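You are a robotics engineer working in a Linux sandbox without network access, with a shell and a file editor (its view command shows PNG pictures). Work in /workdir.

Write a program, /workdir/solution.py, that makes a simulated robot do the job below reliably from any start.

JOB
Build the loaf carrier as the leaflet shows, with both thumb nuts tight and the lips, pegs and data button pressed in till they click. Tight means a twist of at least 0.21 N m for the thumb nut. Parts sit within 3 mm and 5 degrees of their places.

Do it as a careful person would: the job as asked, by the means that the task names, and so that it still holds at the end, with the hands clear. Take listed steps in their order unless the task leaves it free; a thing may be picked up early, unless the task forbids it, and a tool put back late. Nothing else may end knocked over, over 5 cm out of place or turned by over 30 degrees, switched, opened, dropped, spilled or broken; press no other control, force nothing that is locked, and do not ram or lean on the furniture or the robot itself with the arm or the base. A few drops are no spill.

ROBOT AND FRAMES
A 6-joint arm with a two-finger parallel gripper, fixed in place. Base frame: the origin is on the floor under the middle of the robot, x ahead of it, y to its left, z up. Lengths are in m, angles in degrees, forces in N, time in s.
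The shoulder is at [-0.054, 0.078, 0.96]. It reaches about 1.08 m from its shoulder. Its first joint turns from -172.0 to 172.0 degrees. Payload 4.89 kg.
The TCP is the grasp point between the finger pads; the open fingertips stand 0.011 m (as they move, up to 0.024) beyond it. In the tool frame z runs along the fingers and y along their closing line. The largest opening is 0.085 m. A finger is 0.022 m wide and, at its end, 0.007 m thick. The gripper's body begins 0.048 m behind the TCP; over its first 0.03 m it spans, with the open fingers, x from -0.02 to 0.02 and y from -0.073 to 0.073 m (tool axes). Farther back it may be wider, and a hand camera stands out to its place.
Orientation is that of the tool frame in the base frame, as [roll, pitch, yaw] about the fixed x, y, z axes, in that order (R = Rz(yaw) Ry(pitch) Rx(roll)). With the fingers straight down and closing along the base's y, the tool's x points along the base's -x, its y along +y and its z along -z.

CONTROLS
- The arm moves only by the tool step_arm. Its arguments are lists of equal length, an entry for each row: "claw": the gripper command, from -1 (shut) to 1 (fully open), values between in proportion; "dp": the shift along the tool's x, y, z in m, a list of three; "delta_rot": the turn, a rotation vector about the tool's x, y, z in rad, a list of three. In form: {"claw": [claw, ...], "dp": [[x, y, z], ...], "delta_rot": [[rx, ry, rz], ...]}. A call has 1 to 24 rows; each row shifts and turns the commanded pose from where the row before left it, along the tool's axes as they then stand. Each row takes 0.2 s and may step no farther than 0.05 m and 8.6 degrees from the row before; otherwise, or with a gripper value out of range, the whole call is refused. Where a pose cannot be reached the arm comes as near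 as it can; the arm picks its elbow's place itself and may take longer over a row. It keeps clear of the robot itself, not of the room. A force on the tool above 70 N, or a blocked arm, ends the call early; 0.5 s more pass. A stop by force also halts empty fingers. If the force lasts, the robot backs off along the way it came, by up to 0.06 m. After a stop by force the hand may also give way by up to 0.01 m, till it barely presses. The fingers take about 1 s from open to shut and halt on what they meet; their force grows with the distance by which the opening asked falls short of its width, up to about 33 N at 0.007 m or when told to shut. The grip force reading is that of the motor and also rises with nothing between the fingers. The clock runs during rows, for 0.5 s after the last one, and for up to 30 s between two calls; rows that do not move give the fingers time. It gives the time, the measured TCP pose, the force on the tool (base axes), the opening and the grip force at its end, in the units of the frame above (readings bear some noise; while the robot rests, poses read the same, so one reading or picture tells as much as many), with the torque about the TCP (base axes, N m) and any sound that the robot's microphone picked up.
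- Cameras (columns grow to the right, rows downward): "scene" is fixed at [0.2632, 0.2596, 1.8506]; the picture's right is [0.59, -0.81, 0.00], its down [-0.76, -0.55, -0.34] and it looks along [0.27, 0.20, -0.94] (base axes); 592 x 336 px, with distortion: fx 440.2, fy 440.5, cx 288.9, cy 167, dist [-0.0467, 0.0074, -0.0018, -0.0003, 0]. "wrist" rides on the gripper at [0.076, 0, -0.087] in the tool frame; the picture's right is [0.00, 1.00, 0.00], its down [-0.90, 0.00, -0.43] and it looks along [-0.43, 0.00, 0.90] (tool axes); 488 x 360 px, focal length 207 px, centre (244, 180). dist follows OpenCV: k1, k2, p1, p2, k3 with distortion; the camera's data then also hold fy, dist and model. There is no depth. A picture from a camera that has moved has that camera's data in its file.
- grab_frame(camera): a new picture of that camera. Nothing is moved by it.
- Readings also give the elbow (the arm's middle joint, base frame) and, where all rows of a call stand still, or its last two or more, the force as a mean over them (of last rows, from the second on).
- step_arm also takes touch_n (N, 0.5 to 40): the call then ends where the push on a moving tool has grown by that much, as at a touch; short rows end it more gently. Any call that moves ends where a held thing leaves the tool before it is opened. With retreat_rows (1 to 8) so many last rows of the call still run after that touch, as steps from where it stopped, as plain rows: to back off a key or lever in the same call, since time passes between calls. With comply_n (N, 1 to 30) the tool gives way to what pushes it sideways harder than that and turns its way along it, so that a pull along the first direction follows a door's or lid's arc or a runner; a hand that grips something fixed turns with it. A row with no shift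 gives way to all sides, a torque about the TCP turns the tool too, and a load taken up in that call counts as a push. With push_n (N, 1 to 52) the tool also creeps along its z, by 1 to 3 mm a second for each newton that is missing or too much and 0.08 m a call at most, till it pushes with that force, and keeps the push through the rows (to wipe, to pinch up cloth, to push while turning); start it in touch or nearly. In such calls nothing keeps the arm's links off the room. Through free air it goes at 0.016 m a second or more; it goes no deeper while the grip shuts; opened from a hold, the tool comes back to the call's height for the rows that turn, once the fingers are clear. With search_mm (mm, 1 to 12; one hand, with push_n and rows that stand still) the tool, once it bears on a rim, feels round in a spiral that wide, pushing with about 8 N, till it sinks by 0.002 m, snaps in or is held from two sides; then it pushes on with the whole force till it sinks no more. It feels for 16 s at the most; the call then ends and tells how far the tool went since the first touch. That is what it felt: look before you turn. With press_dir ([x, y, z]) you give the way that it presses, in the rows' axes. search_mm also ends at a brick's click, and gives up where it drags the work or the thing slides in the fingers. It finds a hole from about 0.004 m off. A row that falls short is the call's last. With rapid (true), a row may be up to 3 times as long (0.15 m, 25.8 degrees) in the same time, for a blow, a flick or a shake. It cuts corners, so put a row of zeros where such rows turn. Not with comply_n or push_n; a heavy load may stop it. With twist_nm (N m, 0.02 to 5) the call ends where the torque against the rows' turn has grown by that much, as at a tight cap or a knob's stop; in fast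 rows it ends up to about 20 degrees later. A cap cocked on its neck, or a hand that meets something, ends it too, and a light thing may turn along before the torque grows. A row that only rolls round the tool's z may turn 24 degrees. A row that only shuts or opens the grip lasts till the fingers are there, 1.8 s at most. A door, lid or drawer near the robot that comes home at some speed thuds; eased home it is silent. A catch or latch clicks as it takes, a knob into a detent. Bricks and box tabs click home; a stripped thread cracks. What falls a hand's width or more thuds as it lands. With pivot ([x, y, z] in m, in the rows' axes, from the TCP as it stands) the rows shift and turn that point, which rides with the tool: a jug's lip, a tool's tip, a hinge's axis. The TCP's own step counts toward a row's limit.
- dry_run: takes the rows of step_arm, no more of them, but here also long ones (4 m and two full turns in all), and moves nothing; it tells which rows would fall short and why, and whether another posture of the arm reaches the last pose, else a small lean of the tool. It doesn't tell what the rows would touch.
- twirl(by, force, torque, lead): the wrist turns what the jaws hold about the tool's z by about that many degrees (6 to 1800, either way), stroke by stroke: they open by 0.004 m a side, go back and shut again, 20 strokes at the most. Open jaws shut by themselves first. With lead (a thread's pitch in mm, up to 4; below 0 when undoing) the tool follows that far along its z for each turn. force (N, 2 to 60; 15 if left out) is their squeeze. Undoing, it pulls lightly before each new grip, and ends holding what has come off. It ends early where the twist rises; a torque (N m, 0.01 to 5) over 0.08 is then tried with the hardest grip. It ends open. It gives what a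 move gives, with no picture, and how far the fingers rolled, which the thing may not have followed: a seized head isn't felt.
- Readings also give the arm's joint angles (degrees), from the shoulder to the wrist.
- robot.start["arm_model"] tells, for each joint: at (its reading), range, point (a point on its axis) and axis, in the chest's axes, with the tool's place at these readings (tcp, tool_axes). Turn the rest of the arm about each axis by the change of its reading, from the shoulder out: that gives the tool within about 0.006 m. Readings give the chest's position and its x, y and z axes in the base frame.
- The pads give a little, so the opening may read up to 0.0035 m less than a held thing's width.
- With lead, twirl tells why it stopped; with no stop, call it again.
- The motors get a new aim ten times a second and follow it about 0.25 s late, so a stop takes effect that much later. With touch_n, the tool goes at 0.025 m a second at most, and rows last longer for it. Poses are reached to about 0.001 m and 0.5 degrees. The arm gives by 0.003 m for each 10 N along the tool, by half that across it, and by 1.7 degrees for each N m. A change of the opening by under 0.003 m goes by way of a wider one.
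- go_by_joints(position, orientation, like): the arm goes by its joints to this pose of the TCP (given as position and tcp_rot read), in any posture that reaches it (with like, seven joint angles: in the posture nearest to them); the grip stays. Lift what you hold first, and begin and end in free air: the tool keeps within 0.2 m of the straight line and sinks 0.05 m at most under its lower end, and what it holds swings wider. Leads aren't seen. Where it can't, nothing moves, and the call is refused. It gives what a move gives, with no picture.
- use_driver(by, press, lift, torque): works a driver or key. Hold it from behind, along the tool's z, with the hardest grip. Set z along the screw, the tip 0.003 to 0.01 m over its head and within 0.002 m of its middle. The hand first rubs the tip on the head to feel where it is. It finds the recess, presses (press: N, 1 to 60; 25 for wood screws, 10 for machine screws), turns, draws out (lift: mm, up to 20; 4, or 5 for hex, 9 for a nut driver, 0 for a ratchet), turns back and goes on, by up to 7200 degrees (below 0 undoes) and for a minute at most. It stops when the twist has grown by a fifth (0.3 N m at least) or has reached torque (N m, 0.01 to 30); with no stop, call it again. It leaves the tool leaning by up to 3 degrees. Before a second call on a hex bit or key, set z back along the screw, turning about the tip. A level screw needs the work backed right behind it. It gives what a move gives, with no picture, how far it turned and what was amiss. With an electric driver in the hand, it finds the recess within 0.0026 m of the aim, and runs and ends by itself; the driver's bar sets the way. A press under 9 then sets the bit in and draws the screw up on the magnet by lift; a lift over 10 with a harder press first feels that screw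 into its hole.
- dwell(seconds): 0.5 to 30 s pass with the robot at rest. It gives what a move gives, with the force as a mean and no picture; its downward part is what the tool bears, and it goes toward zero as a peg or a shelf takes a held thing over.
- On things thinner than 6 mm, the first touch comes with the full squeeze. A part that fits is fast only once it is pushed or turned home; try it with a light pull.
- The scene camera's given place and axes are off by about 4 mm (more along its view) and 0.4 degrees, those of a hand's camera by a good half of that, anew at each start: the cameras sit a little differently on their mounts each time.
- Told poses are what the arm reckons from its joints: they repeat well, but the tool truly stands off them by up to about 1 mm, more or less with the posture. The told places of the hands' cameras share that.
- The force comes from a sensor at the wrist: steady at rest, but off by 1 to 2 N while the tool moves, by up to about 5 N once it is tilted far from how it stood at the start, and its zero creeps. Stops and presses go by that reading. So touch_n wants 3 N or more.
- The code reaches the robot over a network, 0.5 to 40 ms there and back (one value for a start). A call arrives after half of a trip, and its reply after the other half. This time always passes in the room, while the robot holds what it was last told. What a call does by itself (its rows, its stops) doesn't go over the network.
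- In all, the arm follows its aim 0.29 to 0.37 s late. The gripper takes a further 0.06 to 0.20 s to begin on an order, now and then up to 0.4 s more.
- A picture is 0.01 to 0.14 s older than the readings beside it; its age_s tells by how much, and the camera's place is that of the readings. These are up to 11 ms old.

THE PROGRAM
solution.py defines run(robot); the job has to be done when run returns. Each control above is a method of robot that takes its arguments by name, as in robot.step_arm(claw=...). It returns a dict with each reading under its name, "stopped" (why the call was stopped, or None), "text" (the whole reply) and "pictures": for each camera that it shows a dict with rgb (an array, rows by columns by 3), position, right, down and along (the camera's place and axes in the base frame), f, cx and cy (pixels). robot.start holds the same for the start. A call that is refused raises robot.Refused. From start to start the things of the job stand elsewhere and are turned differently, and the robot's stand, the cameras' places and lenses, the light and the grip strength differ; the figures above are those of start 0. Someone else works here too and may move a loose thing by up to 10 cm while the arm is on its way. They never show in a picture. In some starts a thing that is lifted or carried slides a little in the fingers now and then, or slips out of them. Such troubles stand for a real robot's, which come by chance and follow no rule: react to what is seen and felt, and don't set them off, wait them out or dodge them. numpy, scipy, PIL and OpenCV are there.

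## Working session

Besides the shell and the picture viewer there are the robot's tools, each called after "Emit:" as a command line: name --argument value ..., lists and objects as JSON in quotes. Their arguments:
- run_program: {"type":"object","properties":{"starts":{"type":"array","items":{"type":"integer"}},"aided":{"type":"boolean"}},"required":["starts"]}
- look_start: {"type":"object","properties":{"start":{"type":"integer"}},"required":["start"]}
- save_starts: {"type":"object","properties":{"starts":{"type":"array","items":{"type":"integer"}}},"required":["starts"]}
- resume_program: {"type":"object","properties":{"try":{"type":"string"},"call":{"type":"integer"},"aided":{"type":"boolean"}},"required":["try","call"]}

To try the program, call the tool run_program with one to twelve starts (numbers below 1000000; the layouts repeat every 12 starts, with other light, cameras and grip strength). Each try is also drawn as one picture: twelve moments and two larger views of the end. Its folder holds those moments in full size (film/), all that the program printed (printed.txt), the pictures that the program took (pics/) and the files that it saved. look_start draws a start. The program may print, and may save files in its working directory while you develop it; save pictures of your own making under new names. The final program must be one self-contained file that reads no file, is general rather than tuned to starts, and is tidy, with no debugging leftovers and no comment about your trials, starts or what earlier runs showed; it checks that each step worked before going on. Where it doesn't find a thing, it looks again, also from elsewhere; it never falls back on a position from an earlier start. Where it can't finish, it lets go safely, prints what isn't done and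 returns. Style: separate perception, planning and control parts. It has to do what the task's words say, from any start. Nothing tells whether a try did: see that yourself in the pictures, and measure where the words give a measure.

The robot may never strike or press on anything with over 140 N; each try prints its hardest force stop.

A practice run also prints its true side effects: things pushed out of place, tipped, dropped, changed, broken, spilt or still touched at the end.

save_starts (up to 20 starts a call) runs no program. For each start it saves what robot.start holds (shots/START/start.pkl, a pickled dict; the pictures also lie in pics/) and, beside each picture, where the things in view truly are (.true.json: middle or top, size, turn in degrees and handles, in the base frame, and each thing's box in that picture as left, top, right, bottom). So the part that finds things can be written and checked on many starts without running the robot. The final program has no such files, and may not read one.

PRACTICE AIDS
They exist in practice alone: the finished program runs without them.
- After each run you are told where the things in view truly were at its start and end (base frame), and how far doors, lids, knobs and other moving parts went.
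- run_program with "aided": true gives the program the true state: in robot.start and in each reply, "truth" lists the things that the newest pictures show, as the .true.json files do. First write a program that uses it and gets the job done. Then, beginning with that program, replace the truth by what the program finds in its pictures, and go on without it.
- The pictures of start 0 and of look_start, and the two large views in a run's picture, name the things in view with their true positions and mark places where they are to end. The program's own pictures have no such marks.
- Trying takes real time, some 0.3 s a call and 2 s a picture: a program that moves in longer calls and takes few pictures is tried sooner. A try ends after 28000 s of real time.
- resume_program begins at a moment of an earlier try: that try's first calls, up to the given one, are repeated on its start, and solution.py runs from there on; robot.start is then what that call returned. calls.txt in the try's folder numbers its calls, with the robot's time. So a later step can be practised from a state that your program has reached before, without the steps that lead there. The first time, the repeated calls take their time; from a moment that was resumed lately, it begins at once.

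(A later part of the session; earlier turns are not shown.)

```bash
cd /workdir; cat src/65_strategy.py src/70_arm.py
```

```text
# ======================================================================
# Planning, part 3: what to move next, and where to
# ======================================================================

EASY = 4.0              # the cost of a move that is not worth preparing for
SKEWS = (0, 5, -5, 10, -10, 15, -15, 20, -20, 30, -30)
GYRATION = 0.044        # m^2; how the floor shares a pull between sliding and turning

Drag = namedtuple('Drag', 'rod shift poses')


def rank(thing):
    """The quarter turns that a part needs to be upright; half a turn more if it leans."""
    ups = (thing.T @ symmetries(thing.kind))[:, 2, :3]
    if thing.kind in ROUND:
        ups = [np.array([np.hypot(x, y), 0, z]) for x, y, z in ups[:2]]
    angle, turns = min((angle_between(up, way), turns) for up in ups
                       for way, turns in RESTS[thing.kind] + [(Z, 0)])
    return turns + 0.5 * (angle > 6)


def righting_holds(kind, up, turns):
    """The best holds with which a part that rests one way up can be given a quarter turn upward."""
    betters = [way for way, r in RESTS[kind] + [(Z, 0)] if r == turns - 1]
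    return [hold for hold in HOLDS[kind] for better in betters
            if abs(hold.tool[:3, 2] @ up) > 0.65 and hold.tool[:3, 2] @ better < -0.65][:40]


def dragged(T, point, shift, step=0.004):
    """The floor's poses while one of its points is pulled along a straight line."""
    count = int(np.linalg.norm(shift) / step) + 1
    for _ in range(count):
        side = np.cross(Z, T[:3, :3] @ point)
        spin = side @ shift / count / (GYRATION + side @ side)
        T = shifted(turned(T, Z, np.degrees(spin)), shift / count - spin * side)
        yield T


class Strategy:
    """Decides on the next move."""

    def __init__(self, planner, scene):
        self.planner, self.scene, self.chain = planner, scene, planner.chain

    @staticmethod
    def carrier(scene, kind):
        return Site(scene.floor, scene.free_places(kind), ENTRY[kind])

    def toward_carrier(self, kind):
        """A move that mounts a part of a kind or prepares for that; None if there is none."""
        site, hard = self.carrier(self.scene, kind), []
        things = sorted(self.scene.loose(kind), key=lambda t: (len(t.failed), rank(t), self._far(t.p)))
        for thing in self.scene.loose(*PLACES):
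            if inside_rim(self.scene.floor, thing.middle[:2]) > -0.003 and thing.middle[2] > LOW:
                move = thing.kind == kind and self._mounting(thing, site) or self.parking(thing)
                if move:
                    return move
        for thing in things:
            move = self._mounting(thing, site)
            if move and move.cost < EASY:
                return move
            hard += [move] if move else []
        best = min(hard, key=lambda m: m.cost, default=None)
        if best and best.cost < 1.5 * EASY:
            return best
        in_the_way = (other for thing in things for other in self.burdens(thing) or self.neighbours(thing))
        rightings = (self.parking(thing, upright=True) for thing in things if rank(thing))
        moves = itertools.chain(map(self.parking, in_the_way), rightings, [best], map(self.parking, things))
        return next(filter(None, moves), None)

    def _mounting(self, thing, site):
        if self.burdens(thing) or (thing.kind == 'nut' and rank(thing)):
            return None
        return self.planner.move(thing, site, MOUNTING_HOLDS)

    def _far(self, point):
        return np.linalg.norm((point - self.chain.base)[:2])

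    def _small(self, without):
        return [t for t in self.scene.loose('lip', 'rod', *STUBBY) if t is not without]

    def burdens(self, thing):
        """The small parts that lie on a thing."""
        lifted = Thing(thing.kind, shifted(thing.T, 0.006 * Z))
        return [t for t in self._small(thing) if t.middle[2] > thing.middle[2]
                and overlap(t, [lifted]) > overlap(t, [thing]) + 0.0015]

    def neighbours(self, thing):
        """The small parts so near a thing that they may be in the fingers' way."""
        return [t for t in self._small(thing) if t.kind != 'rod'
                and thing.solids().distance(apply(t.T, t.shape.skin)).min() < 0.025]

    # ---- setting parts aside --------------------------------------------

    def parking(self, thing, upright=False):
        """A move to a place where a part is easier to take, or None."""
        sites = self.parking_sites(thing, 0 if upright else int(np.ceil(rank(thing))))
        for skews, site in itertools.product([(0,)] + [SKEWS] * (not upright), sites):
            move = self.planner.move(thing, site, skews=skews)
            if move:
                return move
        return None

    def parking_sites(self, thing, most_turns=2):
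        """Empty slots of its rack, then free spots of the bench; the more upright the sooner."""
        rack, slots = self.scene.free_slots(thing.kind)
        reach = np.inf if rank(thing) else max(0.88, self._far(thing.p) - 0.09)
        near = [T for T in slots if self._far(apply(rack.T, T[:3, 3])) < reach]
        sites = [Site(rack, near, min(ENTRY[thing.kind], 0.012))] if near else []
        spots, solids = self.free_spots(thing) or self.free_spots(thing, -0.04), self._obstacles(thing)
        for turns in range(most_turns + 1):
            goals = []
            for up in (up for up, r in RESTS[thing.kind] if r == turns):
                holds = righting_holds(thing.kind, up, turns)
                poses = (resting(thing.kind, up, spot, yaw) for spot in spots
                         for yaw in ((0,) if is_upright_round(thing.kind, up) else range(0, 360, 45)))
                poses = (T for T in poses if solids.distance(apply(T, thing.shape.skin)).min() > 0.012
                         and (not turns or self._can_take(thing, T, holds)))
                goals += itertools.islice(poses, 8 if turns else None)
            sites += [Site(None, goals, 0.0)] if goals else []
        return sites

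    def _obstacles(self, thing):
        return Solids.join([t.solids() for t in self.scene.things if t is not thing] + [self.swept()])

    def _can_take(self, thing, T, holds, bound=EASY):
        """Tells whether a part could be taken with one of some holds if it lay at T."""
        planner = Planner(self.chain, [t for t in self.scene.things if t is not thing])
        return any(planner.pick(Thing(thing.kind, T), hold, bound) for hold in holds)

    def free_spots(self, thing, least=0.02):
        """Spots of the bench within easy reach that have room round them now and later."""
        scene = self.scene
        size = np.linalg.norm(thing.shape.skin - thing.shape.middle, axis=1).max()
        points = scene.bench.mean(axis=0)[0] + grid((0.6, 0.02), (1.0, 0.02))
        reach = np.linalg.norm(points - self.chain.base[:2], axis=1)
        edge = np.array([within(scene.bench, p) for p in points])
        usable = (reach > 0.36) & (reach < (0.78 if least > 0 else 0.88)) & (edge > min(size, 0.065) + 0.035)
        points, edge, solids = points[usable], edge[usable], self._obstacles(thing)
        room = np.min([solids.distance(np.column_stack([points, np.full(len(points), z)]))
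                       for z in (LOW, LOW + 0.05)], axis=0) - size
        merit = (np.minimum(room, 0.07) + 0.3 * np.minimum(edge, 0.25)
                 - 0.04 * np.linalg.norm(points - thing.middle[:2], axis=1))
        spots = []
        for i in np.argsort(-merit):
            if room[i] > least and len(spots) < 4 and all(np.linalg.norm(points[i] - s) > 0.06
                                                          for s in spots):
                spots.append(points[i])
        return spots

    # ---- parts that cannot be taken where they lie ------------------------

    def stroke(self, thing):
        """How to draw a part into the open, or None. Now and then it is the second best way."""
        strokes = (self.planner.stroke(thing, shift) for shift in self._shifts_to_open(thing))
        found = list(itertools.islice(filter(None, strokes), 2 if thing.strokes % 4 == 3 else 1))
        return found[-1] if found else None

    def _shifts_to_open(self, thing):
        """Shifts that give a part more room or bring it nearer, the best first."""
        skin = apply(thing.T, thing.shape.skin)
        solids = Solids.join(t.solids() for t in self.scene.things if t is not thing)
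        walls = solids.subset(solids.tops() > skin[:, 2].min() + 0.004).near(thing.middle, 0.35)
        least, options = min(walls.distance(skin).min(), 0.002) - 0.0015, []

        def merit(shift):
            point = thing.middle + shift
            return (min(walls.distance(skin + shift).min(), 0.04) - 0.5 * max(self._far(point) - 0.75, 0)
                    - 2 * max(0.08 - within(self.scene.bench, point), 0) - 0.05 * np.linalg.norm(shift))

        for angle in range(0, 360, 90 if rolls(thing) else 30):
            way = turn(Z, heading(thing.T[:3, 2] if rolls(thing) else thing.T[:3, 0]) + angle) @ X
            free = list(itertools.takewhile(lambda shift: walls.distance(skin + shift).min() > least,
                                            np.arange(0.005, 0.09, 0.005)[:, None] * way))
            for shift in [max(free[2:] or free, key=merit)] if free else ():
                frees = self._can_take(thing, shifted(thing.T, shift), HOLDS[thing.kind], 2 * EASY)
                if frees or free[2:]:
                    options.append((frees, merit(shift), shift))
        gains = [option for option in options if option[0] or option[1] > merit(np.zeros(3))]
        return [shift for *_, shift in sorted(gains or options, key=lambda o: o[:2], reverse=True)]

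    # ---- looking ahead --------------------------------------------------

    def _upright_reach(self, point):
        return self.chain.spare(pose(point, facing(heading(point - self.chain.base))))[0]

    def _nut_reach(self, floor):
        """The reach to spare for turning each nut from straight above."""
        return [self._upright_reach(apply(floor, np.add(p, (0, 0, 0.03 + BACK_OFF)))) for p in PLACES['nut']]

    def drag(self):
        """How to pull the floor by a tie rod till both are within reach; None if they are."""
        floor = self.scene.floor
        now = self._nut_reach(floor.T)
        if min(now) > 0.006:
            return None
        rod = np.array(PLACES['nut'][np.argmin(now)]) * (1, 1, 0)
        fixed = Solids.join(t.solids() for t in self.scene.loose(*FIXTURES[1:], 'rest'))
        rim = floor.shape.solids.subset([0]).skin(0.01)
        wanted = min(0.006, fixed.distance(apply(floor.T, rim)).min() - 0.001)
        best, least = None, np.inf
        for angle in range(100, 261, 10):
            way, poses = floor.T[:3, :3] @ turn(Z, angle) @ X, []
            for T in dragged(floor.T, rod, 0.14 * way):
                if fixed.distance(apply(T, rim)).min() < wanted:
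                    break
                poses.append(T)
                shift, spin = gap(floor.T, T)
                cost = shift + 0.002 * spin + 20 * max(0.013 - min(self._nut_reach(T)), 0)
                if cost < least:
                    best, least = Drag(rod, apply(T, rod) - apply(floor.T, rod), list(poses)), cost
        return best

    def swept(self):
        """The room that the floor takes up on its way to where it is to end."""
        drag, plate = self.drag(), SHAPES['floor'].solids.subset([0])
        return Solids.join(plate.moved(T) for T in (drag.poses if drag else ()))

    def in_floors_way(self):
        swept = self.swept()
        return [t for t in self._small(None) if t.p[2] < LOW - 0.002
                and swept.distance(apply(t.T, t.shape.skin)).min() < 0.012]

    def shut_in_later(self, thing):
        """Tells whether a nut, peg or button will be hard to mount once the fence stands."""
        kinds = ('lip', 'divider', 'end plate', 'rod', 'rail')
        later = Scene([t for t in self.scene.things if t.kind not in kinds and t.place is None])
        for kind in kinds:
            later.things += [Thing(kind, self.scene.floor.T @ pose(p)) for p in PLACES[kind]]
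        planner, site = Planner(self.chain, later.things), self.carrier(later, thing.kind)
        if rank(thing) and thing.kind == 'nut':
            site = Site(None, [resting('nut', Z, spot) for spot in self.free_spots(thing)], 0.0)
            return planner.move(thing, site, bound=2 * EASY) is None
        return planner.move(thing, site, MOUNTING_HOLDS, bound=1.5 * EASY) is None


# ======================================================================
# Control, part 1: the arm
# ======================================================================

class Trouble(Exception):
    """A step has not gone as planned; `where` is a point that is worth another look."""

    def __init__(self, what, where=None):
        super().__init__(what)
        self.where = where


class Impasse(Exception):
    """The job cannot be finished."""


class Arm:
    """Turns poses into rows, and keeps track of the pose that the arm has been told."""

    def __init__(self, robot):
        self.robot = robot
        self.heard = ''
        self.held = None            # the width of what the fingers should be holding
        self._read(robot.start)
        self.aim = self.tool
        self.order_opening(self.opening)

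    def order_opening(self, opening):
        """Sets the opening that goes with the next rows."""
        self.claw = float(np.clip(2 * opening / FULL_OPENING - 1, -1, 1))

    def _read(self, reply):
        R = Rotation.from_euler('xyz', reply['tcp_rot'], degrees=True).as_matrix()
        self.tool = pose(reply['position'], R)
        self.force, self.torque = np.array(reply['force']), np.array(reply['torque'])
        self.opening = reply['width']
        self.heard += f" {reply.get('heard', '')}"
        return reply.get('stopped') or ('out of reach' if 'out of reach' in reply['text'] else None)

    def _rows(self, poses):
        steps = np.array([difference(a, b) for a, b in zip([self.aim] + poses, poses)])
        return {'claw': [self.claw] * len(poses), 'dp': steps[:, :3].tolist(),
                'delta_rot': steps[:, 3:].tolist()}

    def _thinned(self, path, stride):
        """As few poses of a dense path as the rows allow, with a gentle start and end."""
        rows, last = [], self.aim
        for i, T in enumerate(path):
            to_go = gap(T, path[-1])[0]
            limit = min(stride, 0.012 * (len(rows) + 1), 0.012 + 0.5 * to_go)
            ahead = gap(last, path[i + 1]) if i + 1 < len(path) else (np.inf, np.inf)
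            if ahead[0] > limit or ahead[1] > 8.4:
                rows.append(T)
                last = T
        return rows

    def run(self, poses, **options):
        """Runs one row per pose. Returns why the arm stopped early, or None."""
        for i in range(0, len(poses), 24):
            chunk = poses[i:i + 24]
            stop = self._read(self.robot.step_arm(**self._rows(chunk), **options))
            if stop and "on the row's line" in stop:
                way = chunk[-1][:3, 3] - self.aim[:3, 3]
                share = (self.tool[:3, 3] - self.aim[:3, 3]) @ way / max(way @ way, 1e-8)
                self.aim = blend(self.aim, chunk[-1], share)
            else:
                self.aim = self.tool if stop or 'push_n' in options else chunk[-1]
            if self.held and self.opening < self.held - 0.003:
                raise Trouble('a part has slipped in the fingers', self.tool[:3, 3])
            if stop:
                return stop
        return None

    def follow(self, path):
        rows = self._thinned(path, 0.045)
        return self.run(rows + rows[-1:] * 2)

    def straight(self, goal, step=0.01, rest=0, **options):
        distance, angle = gap(self.aim, goal)
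        count = int(max(distance / step, angle / 8)) + 1
        rows = [blend(self.aim, goal, s) for s in np.linspace(0, 1, count + 1)[1:]]
        return self.run(rows + rows[-1:] * rest, **options)

    def level_with(self, z):
        return shifted(self.aim, (z - self.aim[2, 3]) * Z)

    def resync(self):
        """At rest in free air the tool stands where it has been told to."""
        distance, angle = gap(self.aim, self.tool)
        if distance > 0.002 or angle > 1.0:
            self.aim = self.tool

    def settle(self, goal):
        """Goes to a pose close by and corrects the aim once, as the joints stick a little."""
        self.straight(goal, rest=1)
        distance, angle = gap(self.tool, goal)
        if distance > 0.0005 or angle > 0.25:
            self.straight(nudged(self.aim, 0.8 * difference(self.tool, goal)), rest=1)

    def search(self):
        """Feels round in a spiral, pushing straight down, till the held part sinks."""
        self.run([self.aim] * 2, push_n=3, search_mm=4, press_dir=(-self.aim[2, :3]).tolist())

    def set_opening(self, opening):
        self.held = None
        self.order_opening(opening)
        self.run([self.aim])

    def twirl(self, degrees, torque):
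        """Turns a nut. Tells whether the twist has risen to the torque."""
        stop = self._read(self.robot.twirl(by=degrees, lead=PITCH * np.sign(degrees), torque=torque))
        self.aim = self.tool
        self.order_opening(self.opening)
        return bool(stop) and 'rose to the torque' in stop
```

Emit:
run_program --starts '[240,241,242,243,244,245,246,247,248,249,250,251]' --aided true

```text
start 240: the program ran to its end; ended at 1102 s after 421 calls; force stops 0; side effects: none; picture: runs/034_start240/film.png
truly, at the start (base frame, m): carrier floor middle [0.656, 0.44, 0.819], turned -89.0 degrees; end plate middle [0.66, 0.81, 0.802], turned -90.0 degrees; divider middle [0.49, 0.81, 0.787], turned -90.0 degrees; end plate middle [0.66, 0.73, 0.802], turned -90.0 degrees; divider middle [0.49, 0.73, 0.787], turned -90.0 degrees; fence rod middle [0.615, 0.138, 0.814], turned -90.0 degrees; fence rod middle [0.615, 0.08, 0.814], turned -90.0 degrees; fence rod middle [0.615, 0.022, 0.814], turned -90.0 degrees; fence rod middle [0.675, 0.138, 0.814], turned -90.0 degrees; fence rod middle [0.675, 0.08, 0.814], turned -90.0 degrees; fence rod middle [0.675, 0.022, 0.814], turned -90.0 degrees; top rail middle [0.455, 0.425, 0.756], turned -90.0 degrees; lip strip middle [0.399, 0.695, 0.748], turned -87.0 degrees; lip strip middle [0.486, 0.655, 0.748], turned 2.0 degrees; lip strip middle [0.52, 0.299, 0.748], turned 74.0 degrees; thumb nut middle [0.419, 0.415, 0.749], turned -143.0 degrees
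truly, at the end (base frame, m): carrier floor middle [0.644, 0.432, 0.819], turned -86.0 degrees; end plate middle [0.631, 0.627, 0.815], turned -86.0 degrees; divider middle [0.636, 0.496, 0.788], turned -86.0 degrees; end plate middle [0.658, 0.237, 0.815], turned -86.0 degrees; divider middle [0.644, 0.368, 0.788], turned -86.0 degrees; fence rod middle [0.693, 0.403, 0.815], turned -71.0 degrees; fence rod middle [0.688, 0.467, 0.815], turned -56.0 degrees; fence rod middle [0.684, 0.531, 0.815], turned -41.0 degrees; fence rod middle [0.701, 0.275, 0.815], turned -26.0 degrees; fence rod middle [0.68, 0.595, 0.815], turned -11.0 degrees; fence rod middle [0.697, 0.339, 0.815], turned -56.0 degrees; top rail middle [0.69, 0.435, 0.877], turned -86.0 degrees; lip strip middle [0.588, 0.428, 0.765], turned -86.0 degrees; lip strip middle [0.596, 0.3, 0.765], turned 94.0 degrees; lip strip middle [0.579, 0.556, 0.765], turned 94.0 degrees; thumb nut middle [0.703, 0.239, 0.89], turned 160.0 degrees
#421 The loaf carrier is built.
#421 END t1102 calls 421

start 241: the program ran to its end; ended at 1290 s after 544 calls; force stops 0; side effects: none; picture: runs/034_start241/film.png
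truly, at the start (base frame, m): carrier floor middle [0.752, 0.402, 0.819], turned -89.0 degrees; end plate middle [0.76, 0.76, 0.802], turned -90.0 degrees; divider middle [0.59, 0.76, 0.787], turned -90.0 degrees; end plate middle [0.76, 0.68, 0.802], turned -90.0 degrees; divider middle [0.59, 0.68, 0.787], turned -90.0 degrees; fence rod middle [0.715, 0.088, 0.814], turned -90.0 degrees; fence rod middle [0.715, 0.03, 0.814], turned -90.0 degrees; fence rod middle [0.715, -0.028, 0.814], turned -90.0 degrees; fence rod middle [0.775, 0.088, 0.814], turned -90.0 degrees; fence rod middle [0.775, 0.03, 0.814], turned -90.0 degrees; fence rod middle [0.775, -0.028, 0.814], turned -90.0 degrees; top rail middle [0.555, 0.375, 0.756], turned -90.0 degrees; lip strip middle [0.623, 0.502, 0.748], turned -87.0 degrees; lip strip middle [0.883, 0.588, 0.748], turned -84.0 degrees; lip strip middle [0.85, 0.216, 0.748], turned 82.0 degrees; thumb nut middle [0.703, -0.106, 0.749], turned -62.0 degrees
truly, at the end (base frame, m): carrier floor middle [0.712, 0.392, 0.819], turned -77.0 degrees; end plate middle [0.667, 0.583, 0.815], turned -77.0 degrees; divider middle [0.693, 0.454, 0.788], turned -77.0 degrees; end plate middle [0.756, 0.201, 0.815], turned -77.0 degrees; fence rod middle [0.735, 0.496, 0.815], turned -46.0 degrees; fence rod middle [0.792, 0.246, 0.815], turned -137.0 degrees; fence rod middle [0.721, 0.559, 0.815], turned 13.0 degrees; fence rod middle [0.777, 0.309, 0.815], turned -62.0 degrees; top rail middle [0.757, 0.402, 0.877], turned -77.0 degrees; lip strip middle [0.627, 0.504, 0.765], turned -77.0 degrees; lip strip middle [0.685, 0.254, 0.765], turned -77.0 degrees; lip strip middle [0.656, 0.379, 0.765], turned 103.0 degrees; thumb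 nut middle [0.8, 0.211, 0.89], turned -68.0 degrees; lifting peg middle [0.743, 0.465, 0.891], turned 114.0 degrees; thumb nut middle [0.713, 0.593, 0.89], turned -176.0 degrees
#544 The loaf carrier is built.
#544 END t1290 calls 544

start 242: the program ran to its end; ended at 1129 s after 442 calls; force stops 0; side effects: none; picture: runs/034_start242/film.png
truly, at the start (base frame, m): carrier floor middle [0.65, 0.425, 0.819], turned -90.0 degrees; end plate middle [0.66, 0.81, 0.802], turned -90.0 degrees; divider middle [0.49, 0.81, 0.787], turned -90.0 degrees; end plate middle [0.66, 0.73, 0.802], turned -90.0 degrees; divider middle [0.49, 0.73, 0.787], turned -90.0 degrees; fence rod middle [0.615, 0.138, 0.814], turned -90.0 degrees; fence rod middle [0.615, 0.08, 0.814], turned -90.0 degrees; fence rod middle [0.615, 0.022, 0.814], turned -90.0 degrees; fence rod middle [0.675, 0.138, 0.814], turned -90.0 degrees; fence rod middle [0.675, 0.08, 0.814], turned -90.0 degrees; fence rod middle [0.675, 0.022, 0.814], turned -90.0 degrees; top rail middle [0.455, 0.425, 0.756], turned -90.0 degrees; lip strip middle [0.497, 0.901, 0.748], turned -53.0 degrees; lip strip middle [0.612, 0.652, 0.748], turned -177.0 degrees; lip strip middle [0.67, 0.183, 0.748], turned 159.0 degrees; thumb nut middle [0.623, -0.019, 0.749], turned -115.0 degrees
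truly, at the end (base frame, m): carrier floor middle [0.644, 0.423, 0.819], turned -89.0 degrees; end plate middle [0.64, 0.62, 0.815], turned -88.0 degrees; divider middle [0.639, 0.487, 0.788], turned -89.0 degrees; end plate middle [0.649, 0.227, 0.815], turned -89.0 degrees; divider middle [0.642, 0.359, 0.788], turned -88.0 degrees; fence rod middle [0.691, 0.392, 0.815], turned -73.0 degrees; fence rod middle [0.688, 0.52, 0.815], turned -44.0 degrees; fence rod middle [0.687, 0.584, 0.815], turned -14.0 degrees; fence rod middle [0.692, 0.328, 0.815], turned -59.0 degrees; top rail middle [0.69, 0.424, 0.877], turned -89.0 degrees; lip strip middle [0.591, 0.294, 0.765], turned -89.0 degrees; lip strip middle [0.587, 0.422, 0.765], turned -88.0 degrees; lip strip middle [0.584, 0.55, 0.765], turned -88.0 degrees; thumb nut middle [0.685, 0.62, 0.89], turned -10.0 degrees; lifting peg middle [0.689, 0.488, 0.891], turned 165.0 degrees; lifting peg middle [0.692, 0.36, 0.891], turned 44.0 degrees
#442 The loaf carrier is built.
#442 END t1129 calls 442

start 243: the program ran to its end; ended at 1048 s after 412 calls; force stops 0; side effects: none; picture: runs/034_start243/film.png
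truly, at the start (base frame, m): carrier floor middle [0.714, 0.358, 0.819], turned -89.0 degrees; end plate middle [0.71, 0.76, 0.802], turned -90.0 degrees; divider middle [0.54, 0.76, 0.787], turned -90.0 degrees; end plate middle [0.71, 0.68, 0.802], turned -90.0 degrees; divider middle [0.54, 0.68, 0.787], turned -90.0 degrees; fence rod middle [0.665, 0.088, 0.814], turned -90.0 degrees; fence rod middle [0.665, 0.03, 0.814], turned -90.0 degrees; fence rod middle [0.665, -0.028, 0.814], turned -90.0 degrees; fence rod middle [0.725, 0.088, 0.814], turned -90.0 degrees; fence rod middle [0.725, 0.03, 0.814], turned -90.0 degrees; fence rod middle [0.725, -0.028, 0.814], turned -90.0 degrees; top rail middle [0.505, 0.375, 0.756], turned -90.0 degrees; lip strip middle [0.582, 0.521, 0.748], turned -112.0 degrees; lip strip middle [0.814, 0.224, 0.748], turned -91.0 degrees; lip strip middle [0.579, -0.127, 0.748], turned -38.0 degrees; thumb nut middle [0.544, 0.042, 0.765], turned -18.0 degrees
truly, at the end (base frame, m): carrier floor middle [0.708, 0.358, 0.819], turned -87.0 degrees; end plate middle [0.699, 0.554, 0.815], turned -87.0 degrees; divider middle [0.701, 0.422, 0.788], turned -87.0 degrees; end plate middle [0.718, 0.162, 0.815], turned -87.0 degrees; divider middle [0.707, 0.294, 0.788], turned -87.0 degrees; fence rod middle [0.756, 0.328, 0.815], turned -73.0 degrees; fence rod middle [0.752, 0.392, 0.815], turned -57.0 degrees; fence rod middle [0.749, 0.456, 0.815], turned -57.0 degrees; fence rod middle [0.762, 0.2, 0.815], turned -148.0 degrees; fence rod middle [0.76, 0.264, 0.815], turned -58.0 degrees; fence rod middle [0.746, 0.52, 0.815], turned 3.0 degrees; top rail middle [0.754, 0.361, 0.877], turned -87.0 degrees; lip strip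 middle [0.651, 0.355, 0.765], turned -87.0 degrees; lip strip middle [0.658, 0.227, 0.765], turned -87.0 degrees; lip strip middle [0.645, 0.483, 0.765], turned 93.0 degrees; thumb nut middle [0.744, 0.556, 0.89], turned -93.0 degrees
#412 The loaf carrier is built.
#412 END t1048 calls 412

start 244: the program ran to its end; ended at 1164 s after 463 calls; force stops 0; side effects: none; picture: runs/034_start244/film.png
truly, at the start (base frame, m): carrier floor middle [0.75, 0.375, 0.819], turned -90.0 degrees; end plate middle [0.76, 0.76, 0.802], turned -90.0 degrees; divider middle [0.59, 0.76, 0.787], turned -90.0 degrees; end plate middle [0.76, 0.68, 0.802], turned -90.0 degrees; divider middle [0.59, 0.68, 0.787], turned -90.0 degrees; fence rod middle [0.715, 0.088, 0.814], turned -90.0 degrees; fence rod middle [0.715, 0.03, 0.814], turned -90.0 degrees; fence rod middle [0.715, -0.028, 0.814], turned -90.0 degrees; fence rod middle [0.775, 0.088, 0.814], turned -90.0 degrees; fence rod middle [0.775, 0.03, 0.814], turned -90.0 degrees; fence rod middle [0.775, -0.028, 0.814], turned -90.0 degrees; top rail middle [0.555, 0.375, 0.756], turned -90.0 degrees; lip strip middle [0.628, 0.616, 0.748], turned 169.0 degrees; lip strip middle [0.617, 0.415, 0.748], turned -66.0 degrees; lip strip middle [0.926, 0.126, 0.748], turned -1.0 degrees; thumb nut middle [0.82, -0.063, 0.749], turned 0.0 degrees
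truly, at the end (base frame, m): carrier floor middle [0.723, 0.353, 0.819], turned -83.0 degrees; end plate middle [0.698, 0.547, 0.815], turned -83.0 degrees; divider middle [0.711, 0.416, 0.788], turned -82.0 degrees; end plate middle [0.747, 0.158, 0.815], turned -83.0 degrees; divider middle [0.727, 0.289, 0.788], turned -83.0 degrees; fence rod middle [0.773, 0.327, 0.815], turned -68.0 degrees; fence rod middle [0.765, 0.39, 0.815], turned -53.0 degrees; fence rod middle [0.757, 0.454, 0.815], turned -53.0 degrees; fence rod middle [0.788, 0.2, 0.815], turned -23.0 degrees; fence rod middle [0.781, 0.263, 0.815], turned -68.0 degrees; fence rod middle [0.749, 0.518, 0.815], turned -8.0 degrees; top rail middle [0.769, 0.359, 0.877], turned -83.0 degrees; lip strip middle [0.666, 0.346, 0.765], turned -83.0 degrees; lip strip middle [0.651, 0.473, 0.765], turned -83.0 degrees; lip strip middle [0.682, 0.219, 0.765], turned 97.0 degrees; thumb nut middle [0.744, 0.553, 0.89], turned 20.0 degrees
#463 The loaf carrier is built.
#463 END t1164 calls 463

start 245: the program ran to its end; ended at 1107 s after 449 calls; force stops 0; side effects: none; picture: runs/034_start245/film.png
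truly, at the start (base frame, m): carrier floor middle [0.654, 0.462, 0.819], turned -91.0 degrees; end plate middle [0.66, 0.81, 0.802], turned -90.0 degrees; divider middle [0.49, 0.81, 0.787], turned -90.0 degrees; end plate middle [0.66, 0.73, 0.802], turned -90.0 degrees; divider middle [0.49, 0.73, 0.787], turned -90.0 degrees; fence rod middle [0.615, 0.138, 0.814], turned -90.0 degrees; fence rod middle [0.615, 0.08, 0.814], turned -90.0 degrees; fence rod middle [0.615, 0.022, 0.814], turned -90.0 degrees; fence rod middle [0.675, 0.138, 0.814], turned -90.0 degrees; fence rod middle [0.675, 0.08, 0.814], turned -90.0 degrees; fence rod middle [0.675, 0.022, 0.814], turned -90.0 degrees; top rail middle [0.455, 0.425, 0.756], turned -90.0 degrees; lip strip middle [0.522, 0.603, 0.748], turned -83.0 degrees; lip strip middle [0.546, 0.328, 0.748], turned -84.0 degrees; lip strip middle [0.838, 0.094, 0.748], turned -50.0 degrees; thumb nut middle [0.508, 0.072, 0.765], turned -172.0 degrees
truly, at the end (base frame, m): carrier floor middle [0.633, 0.441, 0.819], turned -86.0 degrees; end plate middle [0.62, 0.636, 0.815], turned -86.0 degrees; divider middle [0.625, 0.504, 0.788], turned -86.0 degrees; end plate middle [0.648, 0.245, 0.815], turned -86.0 degrees; divider middle [0.634, 0.377, 0.788], turned -86.0 degrees; fence rod middle [0.681, 0.412, 0.815], turned -71.0 degrees; fence rod middle [0.677, 0.475, 0.815], turned -56.0 degrees; fence rod middle [0.673, 0.54, 0.815], turned -41.0 degrees; fence rod middle [0.69, 0.284, 0.815], turned -14.0 degrees; fence rod middle [0.668, 0.603, 0.815], turned -11.0 degrees; fence rod middle [0.686, 0.348, 0.815], turned -56.0 degrees; top rail middle [0.679, 0.443, 0.877], turned -86.0 degrees; lip strip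 middle [0.577, 0.437, 0.765], turned -86.0 degrees; lip strip middle [0.568, 0.564, 0.765], turned -86.0 degrees; lip strip middle [0.586, 0.309, 0.765], turned 94.0 degrees; thumb nut middle [0.665, 0.639, 0.89], turned -162.0 degrees
#59 Setback: a part has slipped in the fingers.
#449 The loaf carrier is built.
#449 END t1107 calls 449

start 246: the program ran to its end; ended at 1311 s after 555 calls; force stops 0; side effects: none; picture: runs/034_start246/film.png
truly, at the start (base frame, m): carrier floor middle [0.75, 0.406, 0.819], turned -89.0 degrees; end plate middle [0.76, 0.81, 0.802], turned -90.0 degrees; divider middle [0.59, 0.81, 0.787], turned -90.0 degrees; end plate middle [0.76, 0.73, 0.802], turned -90.0 degrees; divider middle [0.59, 0.73, 0.787], turned -90.0 degrees; fence rod middle [0.715, 0.138, 0.814], turned -90.0 degrees; fence rod middle [0.715, 0.08, 0.814], turned -90.0 degrees; fence rod middle [0.715, 0.022, 0.814], turned -90.0 degrees; fence rod middle [0.775, 0.138, 0.814], turned -90.0 degrees; fence rod middle [0.775, 0.08, 0.814], turned -90.0 degrees; fence rod middle [0.775, 0.022, 0.814], turned -90.0 degrees; top rail middle [0.555, 0.425, 0.756], turned -90.0 degrees; lip strip middle [0.836, 0.648, 0.748], turned 176.0 degrees; lip strip middle [0.852, 0.442, 0.748], turned 95.0 degrees; lip strip middle [0.617, 0.55, 0.748], turned -81.0 degrees; thumb nut middle [0.553, -0.015, 0.752], turned -57.0 degrees
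truly, at the end (base frame, m): carrier floor middle [0.712, 0.39, 0.819], turned -78.0 degrees; end plate middle [0.753, 0.199, 0.815], turned -78.0 degrees; divider middle [0.695, 0.451, 0.788], turned -78.0 degrees; end plate middle [0.671, 0.582, 0.815], turned -78.0 degrees; divider middle [0.721, 0.327, 0.788], turned -78.0 degrees; fence rod middle [0.765, 0.368, 0.815], turned -78.0 degrees; fence rod middle [0.751, 0.431, 0.815], turned 78.0 degrees; fence rod middle [0.738, 0.493, 0.815], turned -50.0 degrees; fence rod middle [0.791, 0.244, 0.815], turned -18.0 degrees; fence rod middle [0.725, 0.557, 0.815], turned -18.0 degrees; fence rod middle [0.778, 0.306, 0.815], turned -63.0 degrees; top rail middle [0.758, 0.399, 0.877], turned -78.0 degrees; lip strip middle [0.683, 0.253, 0.765], turned -78.0 degrees; lip strip middle [0.657, 0.378, 0.765], turned 102.0 degrees; lip strip middle [0.63, 0.503, 0.765], turned -78.0 degrees; thumb nut middle [0.717, 0.591, 0.89], turned 31.0 degrees
#100 Setback: a part has slipped in the fingers.
#255 Setback: a part has slipped in the fingers.
#362 Setback: the rod does not look as expected.
#555 The loaf carrier is built.
#555 END t1311 calls 555

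start 247: the program ran to its end; ended at 1046 s after 425 calls; force stops 0; side effects: none; picture: runs/034_start247/film.png
truly, at the start (base frame, m): carrier floor middle [0.65, 0.375, 0.819], turned -90.0 degrees; end plate middle [0.66, 0.76, 0.802], turned -90.0 degrees; divider middle [0.49, 0.76, 0.787], turned -90.0 degrees; end plate middle [0.66, 0.68, 0.802], turned -90.0 degrees; divider middle [0.49, 0.68, 0.787], turned -90.0 degrees; fence rod middle [0.615, 0.088, 0.814], turned -90.0 degrees; fence rod middle [0.615, 0.03, 0.814], turned -90.0 degrees; fence rod middle [0.615, -0.028, 0.814], turned -90.0 degrees; fence rod middle [0.675, 0.088, 0.814], turned -90.0 degrees; fence rod middle [0.675, 0.03, 0.814], turned -90.0 degrees; fence rod middle [0.675, -0.028, 0.814], turned -90.0 degrees; top rail middle [0.455, 0.375, 0.756], turned -90.0 degrees; lip strip middle [0.532, 0.447, 0.748], turned 74.0 degrees; lip strip middle [0.406, 0.475, 0.748], turned 85.0 degrees; lip strip middle [0.529, -0.128, 0.748], turned 176.0 degrees; thumb nut middle [0.716, 0.06, 0.749], turned 133.0 degrees
truly, at the end (base frame, m): carrier floor middle [0.65, 0.375, 0.819], turned -90.0 degrees; end plate middle [0.649, 0.571, 0.815], turned -90.0 degrees; divider middle [0.645, 0.439, 0.788], turned -90.0 degrees; end plate middle [0.65, 0.179, 0.815], turned -90.0 degrees; divider middle [0.645, 0.311, 0.788], turned -90.0 degrees; fence rod middle [0.695, 0.343, 0.815], turned -75.0 degrees; fence rod middle [0.695, 0.407, 0.815], turned -59.0 degrees; fence rod middle [0.696, 0.471, 0.815], turned -44.0 degrees; fence rod middle [0.696, 0.215, 0.815], turned -30.0 degrees; fence rod middle [0.696, 0.535, 0.815], turned 0.0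 degrees; fence rod middle [0.695, 0.279, 0.815], turned -60.0 degrees; top rail middle [0.696, 0.374, 0.877], turned -90.0 degrees; lip strip middle [0.593, 0.247, 0.765], turned 90.0 degrees; lip strip middle [0.593, 0.375, 0.765], turned 90.0 degrees; lip strip middle [0.593, 0.503, 0.765], turned -90.0 degrees; thumb nut middle [0.696, 0.571, 0.89], turned 132.0 degrees
#425 The loaf carrier is built.
#425 END t1046 calls 425

start 248: the program ran to its end; ended at 1402 s after 602 calls; force stops 0; side effects: none; picture: runs/034_start248/film.png
truly, at the start (base frame, m): carrier floor middle [0.634, 0.498, 0.819], turned -88.0 degrees; end plate middle [0.66, 0.86, 0.802], turned -90.0 degrees; divider middle [0.49, 0.86, 0.787], turned -90.0 degrees; end plate middle [0.66, 0.78, 0.802], turned -90.0 degrees; divider middle [0.49, 0.78, 0.787], turned -90.0 degrees; fence rod middle [0.615, 0.188, 0.814], turned -90.0 degrees; fence rod middle [0.615, 0.13, 0.814], turned -90.0 degrees; fence rod middle [0.615, 0.072, 0.814], turned -90.0 degrees; fence rod middle [0.675, 0.188, 0.814], turned -90.0 degrees; fence rod middle [0.675, 0.13, 0.814], turned -90.0 degrees; fence rod middle [0.675, 0.072, 0.814], turned -90.0 degrees; top rail middle [0.455, 0.475, 0.756], turned -90.0 degrees; lip strip middle [0.514, 0.541, 0.748], turned -98.0 degrees; lip strip middle [0.398, 0.597, 0.748], turned -74.0 degrees; lip strip middle [0.519, 0.366, 0.748], turned -69.0 degrees; thumb nut middle [0.449, 0.009, 0.749], turned -74.0 degrees
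truly, at the end (base frame, m): carrier floor middle [0.609, 0.477, 0.819], turned -82.0 degrees; end plate middle [0.58, 0.671, 0.815], turned -81.0 degrees; divider middle [0.595, 0.54, 0.788], turned -82.0 degrees; end plate middle [0.638, 0.283, 0.815], turned -82.0 degrees; divider middle [0.614, 0.414, 0.788], turned -82.0 degrees; fence rod middle [0.659, 0.452, 0.815], turned -66.0 degrees; fence rod middle [0.65, 0.516, 0.815], turned -52.0 degrees; fence rod middle [0.64, 0.579, 0.815], turned -52.0 degrees; fence rod middle [0.678, 0.325, 0.815], turned -22.0 degrees; fence rod middle [0.631, 0.642, 0.815], turned -7.0 degrees; fence rod middle [0.668, 0.389, 0.815], turned -67.0 degrees; top rail middle [0.654, 0.483, 0.877], turned -82.0 degrees; lip strip middle [0.553, 0.469, 0.765], turned -82.0 degrees; lip strip middle [0.534, 0.596, 0.765], turned -82.0 degrees; lip strip middle [0.571, 0.342, 0.765], turned -82.0 degrees; thumb nut middle [0.626, 0.678, 0.89], turned -39.0 degrees
#449 Setback: the nut is not seen as it was put.
#474 Setback: the nut is not seen as it was put.
#602 The loaf carrier is built.
#602 END t1402 calls 602

start 249: the program ran to its end; ended at 1169 s after 457 calls; force stops 0; side effects: none; picture: runs/034_start249/film.png
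truly, at the start (base frame, m): carrier floor middle [0.581, 0.119, 0.819], turned -90.0 degrees; end plate middle [0.61, 0.51, 0.802], turned -90.0 degrees; divider middle [0.44, 0.51, 0.787], turned -90.0 degrees; end plate middle [0.61, 0.43, 0.802], turned -90.0 degrees; divider middle [0.44, 0.43, 0.787], turned -90.0 degrees; fence rod middle [0.565, -0.162, 0.814], turned -90.0 degrees; fence rod middle [0.565, -0.22, 0.814], turned -90.0 degrees; fence rod middle [0.565, -0.278, 0.814], turned -90.0 degrees; fence rod middle [0.625, -0.162, 0.814], turned -90.0 degrees; fence rod middle [0.625, -0.22, 0.814], turned -90.0 degrees; fence rod middle [0.625, -0.278, 0.814], turned -90.0 degrees; top rail middle [0.405, 0.125, 0.756], turned -90.0 degrees; lip strip middle [0.655, 0.358, 0.748], turned -172.0 degrees; lip strip middle [0.462, 0.258, 0.748], turned -74.0 degrees; lip strip middle [0.356, 0.228, 0.748], turned 88.0 degrees; thumb nut middle [0.624, -0.121, 0.749], turned 179.0 degrees
truly, at the end (base frame, m): carrier floor middle [0.581, 0.12, 0.819], turned -90.0 degrees; end plate middle [0.582, -0.076, 0.815], turned -90.0 degrees; divider middle [0.577, 0.056, 0.788], turned -89.0 degrees; end plate middle [0.581, 0.315, 0.815], turned -90.0 degrees; divider middle [0.576, 0.184, 0.788], turned -90.0 degrees; fence rod middle [0.626, 0.216, 0.815], turned -45.0 degrees; fence rod middle [0.627, 0.152, 0.815], turned -44.0 degrees; fence rod middle [0.627, 0.088, 0.815], turned -45.0 degrees; fence rod middle [0.628, 0.024, 0.815], turned -75.0 degrees; fence rod middle [0.626, 0.28, 0.815], turned 0.0 degrees; fence rod middle [0.628, -0.04, 0.815], turned -120.0 degrees; top rail middle [0.627, 0.12, 0.877], turned -90.0 degrees; lip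 strip middle [0.524, 0.119, 0.765], turned 90.0 degrees; lip strip middle [0.524, -0.009, 0.765], turned 90.0 degrees; lip strip middle [0.523, 0.247, 0.765], turned 90.0 degrees; thumb nut middle [0.628, -0.076, 0.89], turned 44.0 degrees
#54 Setback: the lip does not look as expected.
#457 The loaf carrier is built.
#457 END t1169 calls 457

start 250: the program ran to its end; ended at 1078 s after 447 calls; force stops 0; side effects: none; picture: runs/034_start250/film.png
truly, at the start (base frame, m): carrier floor middle [0.628, 0.431, 0.819], turned -86.0 degrees; end plate middle [0.61, 0.81, 0.802], turned -90.0 degrees; divider middle [0.44, 0.81, 0.787], turned -90.0 degrees; end plate middle [0.61, 0.73, 0.802], turned -90.0 degrees; divider middle [0.44, 0.73, 0.787], turned -90.0 degrees; fence rod middle [0.565, 0.138, 0.814], turned -90.0 degrees; fence rod middle [0.565, 0.08, 0.814], turned -90.0 degrees; fence rod middle [0.565, 0.022, 0.814], turned -90.0 degrees; fence rod middle [0.625, 0.138, 0.814], turned -90.0 degrees; fence rod middle [0.625, 0.08, 0.814], turned -90.0 degrees; fence rod middle [0.625, 0.022, 0.814], turned -90.0 degrees; top rail middle [0.405, 0.425, 0.756], turned -90.0 degrees; lip strip middle [0.358, 0.613, 0.748], turned 85.0 degrees; lip strip middle [0.482, 0.406, 0.748], turned -132.0 degrees; lip strip middle [0.365, 0.139, 0.748], turned -72.0 degrees; thumb nut middle [0.459, 0.265, 0.749], turned -98.0 degrees
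truly, at the end (base frame, m): carrier floor middle [0.628, 0.431, 0.819], turned -86.0 degrees; end plate middle [0.613, 0.627, 0.815], turned -86.0 degrees; divider middle [0.619, 0.495, 0.788], turned -86.0 degrees; end plate middle [0.641, 0.236, 0.815], turned -86.0 degrees; divider middle [0.628, 0.367, 0.788], turned -86.0 degrees; fence rod middle [0.676, 0.402, 0.815], turned -66.0 degrees; fence rod middle [0.671, 0.467, 0.815], turned -56.0 degrees; fence rod middle [0.667, 0.53, 0.815], turned -41.0 degrees; fence rod middle [0.685, 0.275, 0.815], turned -26.0 degrees; fence rod middle [0.662, 0.594, 0.815], turned -11.0 degrees; fence rod middle [0.681, 0.339, 0.815], turned -56.0 degrees; top rail middle [0.674, 0.435, 0.877], turned -86.0 degrees; lip strip middle [0.58, 0.3, 0.765], turned 94.0 degrees; lip strip middle [0.571, 0.427, 0.765], turned -86.0 degrees; lip strip middle [0.562, 0.555, 0.765], turned 94.0 degrees; thumb nut middle [0.687, 0.239, 0.89], turned -141.0 degrees
#297 Setback: the nut does not look as expected.
#447 The loaf carrier is built.
#447 END t1078 calls 447

start 251: the program ran to its end; ended at 1109 s after 461 calls; force stops 0; side effects: none; picture: runs/034_start251/film.png
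truly, at the start (base frame, m): carrier floor middle [0.636, 0.37, 0.819], turned -90.0 degrees; end plate middle [0.61, 0.81, 0.802], turned -90.0 degrees; divider middle [0.44, 0.81, 0.787], turned -90.0 degrees; end plate middle [0.61, 0.73, 0.802], turned -90.0 degrees; divider middle [0.44, 0.73, 0.787], turned -90.0 degrees; fence rod middle [0.565, 0.138, 0.814], turned -90.0 degrees; fence rod middle [0.565, 0.08, 0.814], turned -90.0 degrees; fence rod middle [0.565, 0.022, 0.814], turned -90.0 degrees; fence rod middle [0.625, 0.138, 0.814], turned -90.0 degrees; fence rod middle [0.625, 0.08, 0.814], turned -90.0 degrees; fence rod middle [0.625, 0.022, 0.814], turned -90.0 degrees; top rail middle [0.405, 0.425, 0.756], turned -90.0 degrees; lip strip middle [0.502, 0.565, 0.748], turned 94.0 degrees; lip strip middle [0.464, 0.477, 0.748], turned -93.0 degrees; lip strip middle [0.531, 0.272, 0.748], turned -98.0 degrees; thumb nut middle [0.53, 0.377, 0.749], turned -157.0 degrees
truly, at the end (base frame, m): carrier floor middle [0.635, 0.37, 0.819], turned -90.0 degrees; end plate middle [0.633, 0.174, 0.815], turned -90.0 degrees; divider middle [0.631, 0.434, 0.788], turned -90.0 degrees; end plate middle [0.636, 0.566, 0.815], turned -90.0 degrees; divider middle [0.63, 0.307, 0.788], turned -90.0 degrees; fence rod middle [0.681, 0.338, 0.815], turned -75.0 degrees; fence rod middle [0.681, 0.402, 0.815], turned -60.0 degrees; fence rod middle [0.681, 0.466, 0.815], turned -45.0 degrees; fence rod middle [0.679, 0.21, 0.815], turned -90.0 degrees; fence rod middle [0.682, 0.53, 0.815], turned -15.0 degrees; fence rod middle [0.68, 0.274, 0.815], turned -60.0 degrees; top rail middle [0.681, 0.371, 0.877], turned -91.0 degrees; lip strip middle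 [0.578, 0.371, 0.765], turned 89.0 degrees; lip strip middle [0.579, 0.499, 0.765], turned -91.0 degrees; lip strip middle [0.577, 0.243, 0.765], turned 90.0 degrees; thumb nut middle [0.682, 0.566, 0.89], turned -177.0 degrees
#157 Setback: the end plate cannot be put down as it is held.
#461 The loaf carrier is built.
#461 END t1108 calls 461
```

```bash
cd /workdir; ls runs | tail -13; cp -r src src_bak11; grep -n "Setback" -B8 -A10 runs/034_start251/log.txt | cut -c1-190; echo; grep -n "Setback" -B6 -A3 runs/034_start246/log.txt | cut -c1-190 | tail -14
```

```text
033_start239
034_start240
034_start241
034_start242
034_start243
034_start244
034_start245
034_start246
034_start247
034_start248
034_start249
034_start250
034_start251
250- track end plate [608.8 809.9 743.9] [-0. -0. -0.] m0.86 TRUE-believed [1.2 0.1 0.1] yaw -90.0 tilt 0
251-  #153 t288 step_2  [576.  810.1 872.2] [-179.9, 44.8, -180.0] F[1.4, -1.3, -3.2] T[0.07, -0.21, 0.11] w32.5  
252-  #154 t290 step_7 touch_n=8 [600.4 809.5 847.3] [-179.8, 44.8, -180.0] F[1.8, -0.9, -3.5] T[0.01, -0.19, 0.07] w32.5  
253-  #155 t291 step_1  [600.5 809.5 847.3] [-179.8, 44.8, -180.0] F[1.7, -0.2, -3.0] T[-0.02, -0.2, 0.04] w16.1  
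254-  #156 t293 step_6  [600.  809.8 865.2] [-179.8, 44.7, -180.0] F[1.6, -0.8, -6.4] T[0.02, -0.18, 0.07] w16.1  
255-  #157 pic
256- was end plate(hand) [67.  -0.  79.2] [ 180.   -44.8 -180. ] m0.86
257- hand slid=False end plate(hand) [65.9  0.1 80.1] [-180.   -44.6 -179.9] m0.73 TRUE-believed [0.1 0.5 0.3] yaw -90.0 tilt 0
258:Setback: the end plate cannot be put down as it is held.
259-  #158 t295 step_3  [600.  809.8 865.1] [-179.8, 44.7, -180.0] F[1.6, -1.1, -6.3] T[0.04, -0.17, 0.08] w16.1  
260-  #159 t299 step_11  [450.9 770.2 891.1] [-179.7, 44.3, 179.8] F[1.4, -0.8, -5.8] T[0.01, -0.14, 0.07] w16.1  
261-  #160 pic
262- was end plate(hand) [65.9  0.1 80.1] [-180.   -44.6 -179.9] m0.86
263- hand slid=False end plate(hand) [65.9  0.1 80.2] [-180.   -44.6 -179.9] m0.74 TRUE-believed [0.7 0.1 0.3] yaw -90.0 tilt 1
264-  #161 t301 step_4 touch_n=7 [450.4 770.6 876.1] [-179.7, 44.3, 179.8] F[1.5, -0.9, -5.8] T[0.03, -0.12, 0.08] w16.1  
265-  #162 t302 step_2  [450.4 770.6 876.2] [-179.7, 44.3, 179.8] F[1.5, -0.7, -5.9] T[0.01, -0.14, 0.06] w16.1  
266-  #163 t303 step_2  [449.7 769.7 876.4] [-179.7, 44.2, -179.7] F[1.5, -0.8, -6.2] T[0.02, -0.17, 0.07] w16.1  
267- lined [-0.5  0.1 -0.1] 0.39
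268-  #164 t306 step_9 touch_n=4 [450.  769.4 860.1] [-179.7, 44.2, -179.7] F[1.4, -1.1, -5.7] T[0.05, -0.14, 0.1] w16.1  

418-  #256 t481 step_3  [751.2 429.9 949.4] [-179.9, -0.6, -153.4] F[0.6, 0.3, 0.8] T[-0.06, 0.09, -0.01] w0.0  
419-== t481 #256 REVIEW [752. 430. 950.]
420-== t481 #256 LOCATE_FLOOR
--
588- floor 0.68 floor [712.7 389.3 756.2] [ 0. -0. 12.] m0.00 TRUE-believed [0.3 0.7 0.3] yaw -78.0 tilt 0
589- height 0.6 rod [724.4 555.4 756.2] [ 0. -0. 12.] m0.65 TRUE-believed [0.6 1.6 0.8] yaw -18.0 tilt 0
590-== t666 #360 CARRY rod [775.1 137.7 756. ] [ 0. -0. -0.] m0.66 -> floor cost 0.1 lean 0 open 28
591-  #361 t671 step_18  [773.9 137.7 911. ] [-179.8, 0.2, 179.9] F[0.3, -0.2, 0.5] T[0.01, 0.07, -0.01] w28.4  
592-  #362 pic
593- track rod [774.2 138.  756. ] [ 0. -0. -0.] m0.40 TRUE-believed [ 0.8 -0.   0. ] yaw -90.0 tilt 0
594:Setback: the rod does not look as expected.
595-== t671 #362 REVIEW [774. 138. 814.]
596-  #363 t674 step_13  [806.7  81.4 982.8] [179.9, -6.0, 121.0] F[0.5, -0.1, 0.0] T[0.01, 0.06, -0.01] w85.3  
597-  #364 pic
```

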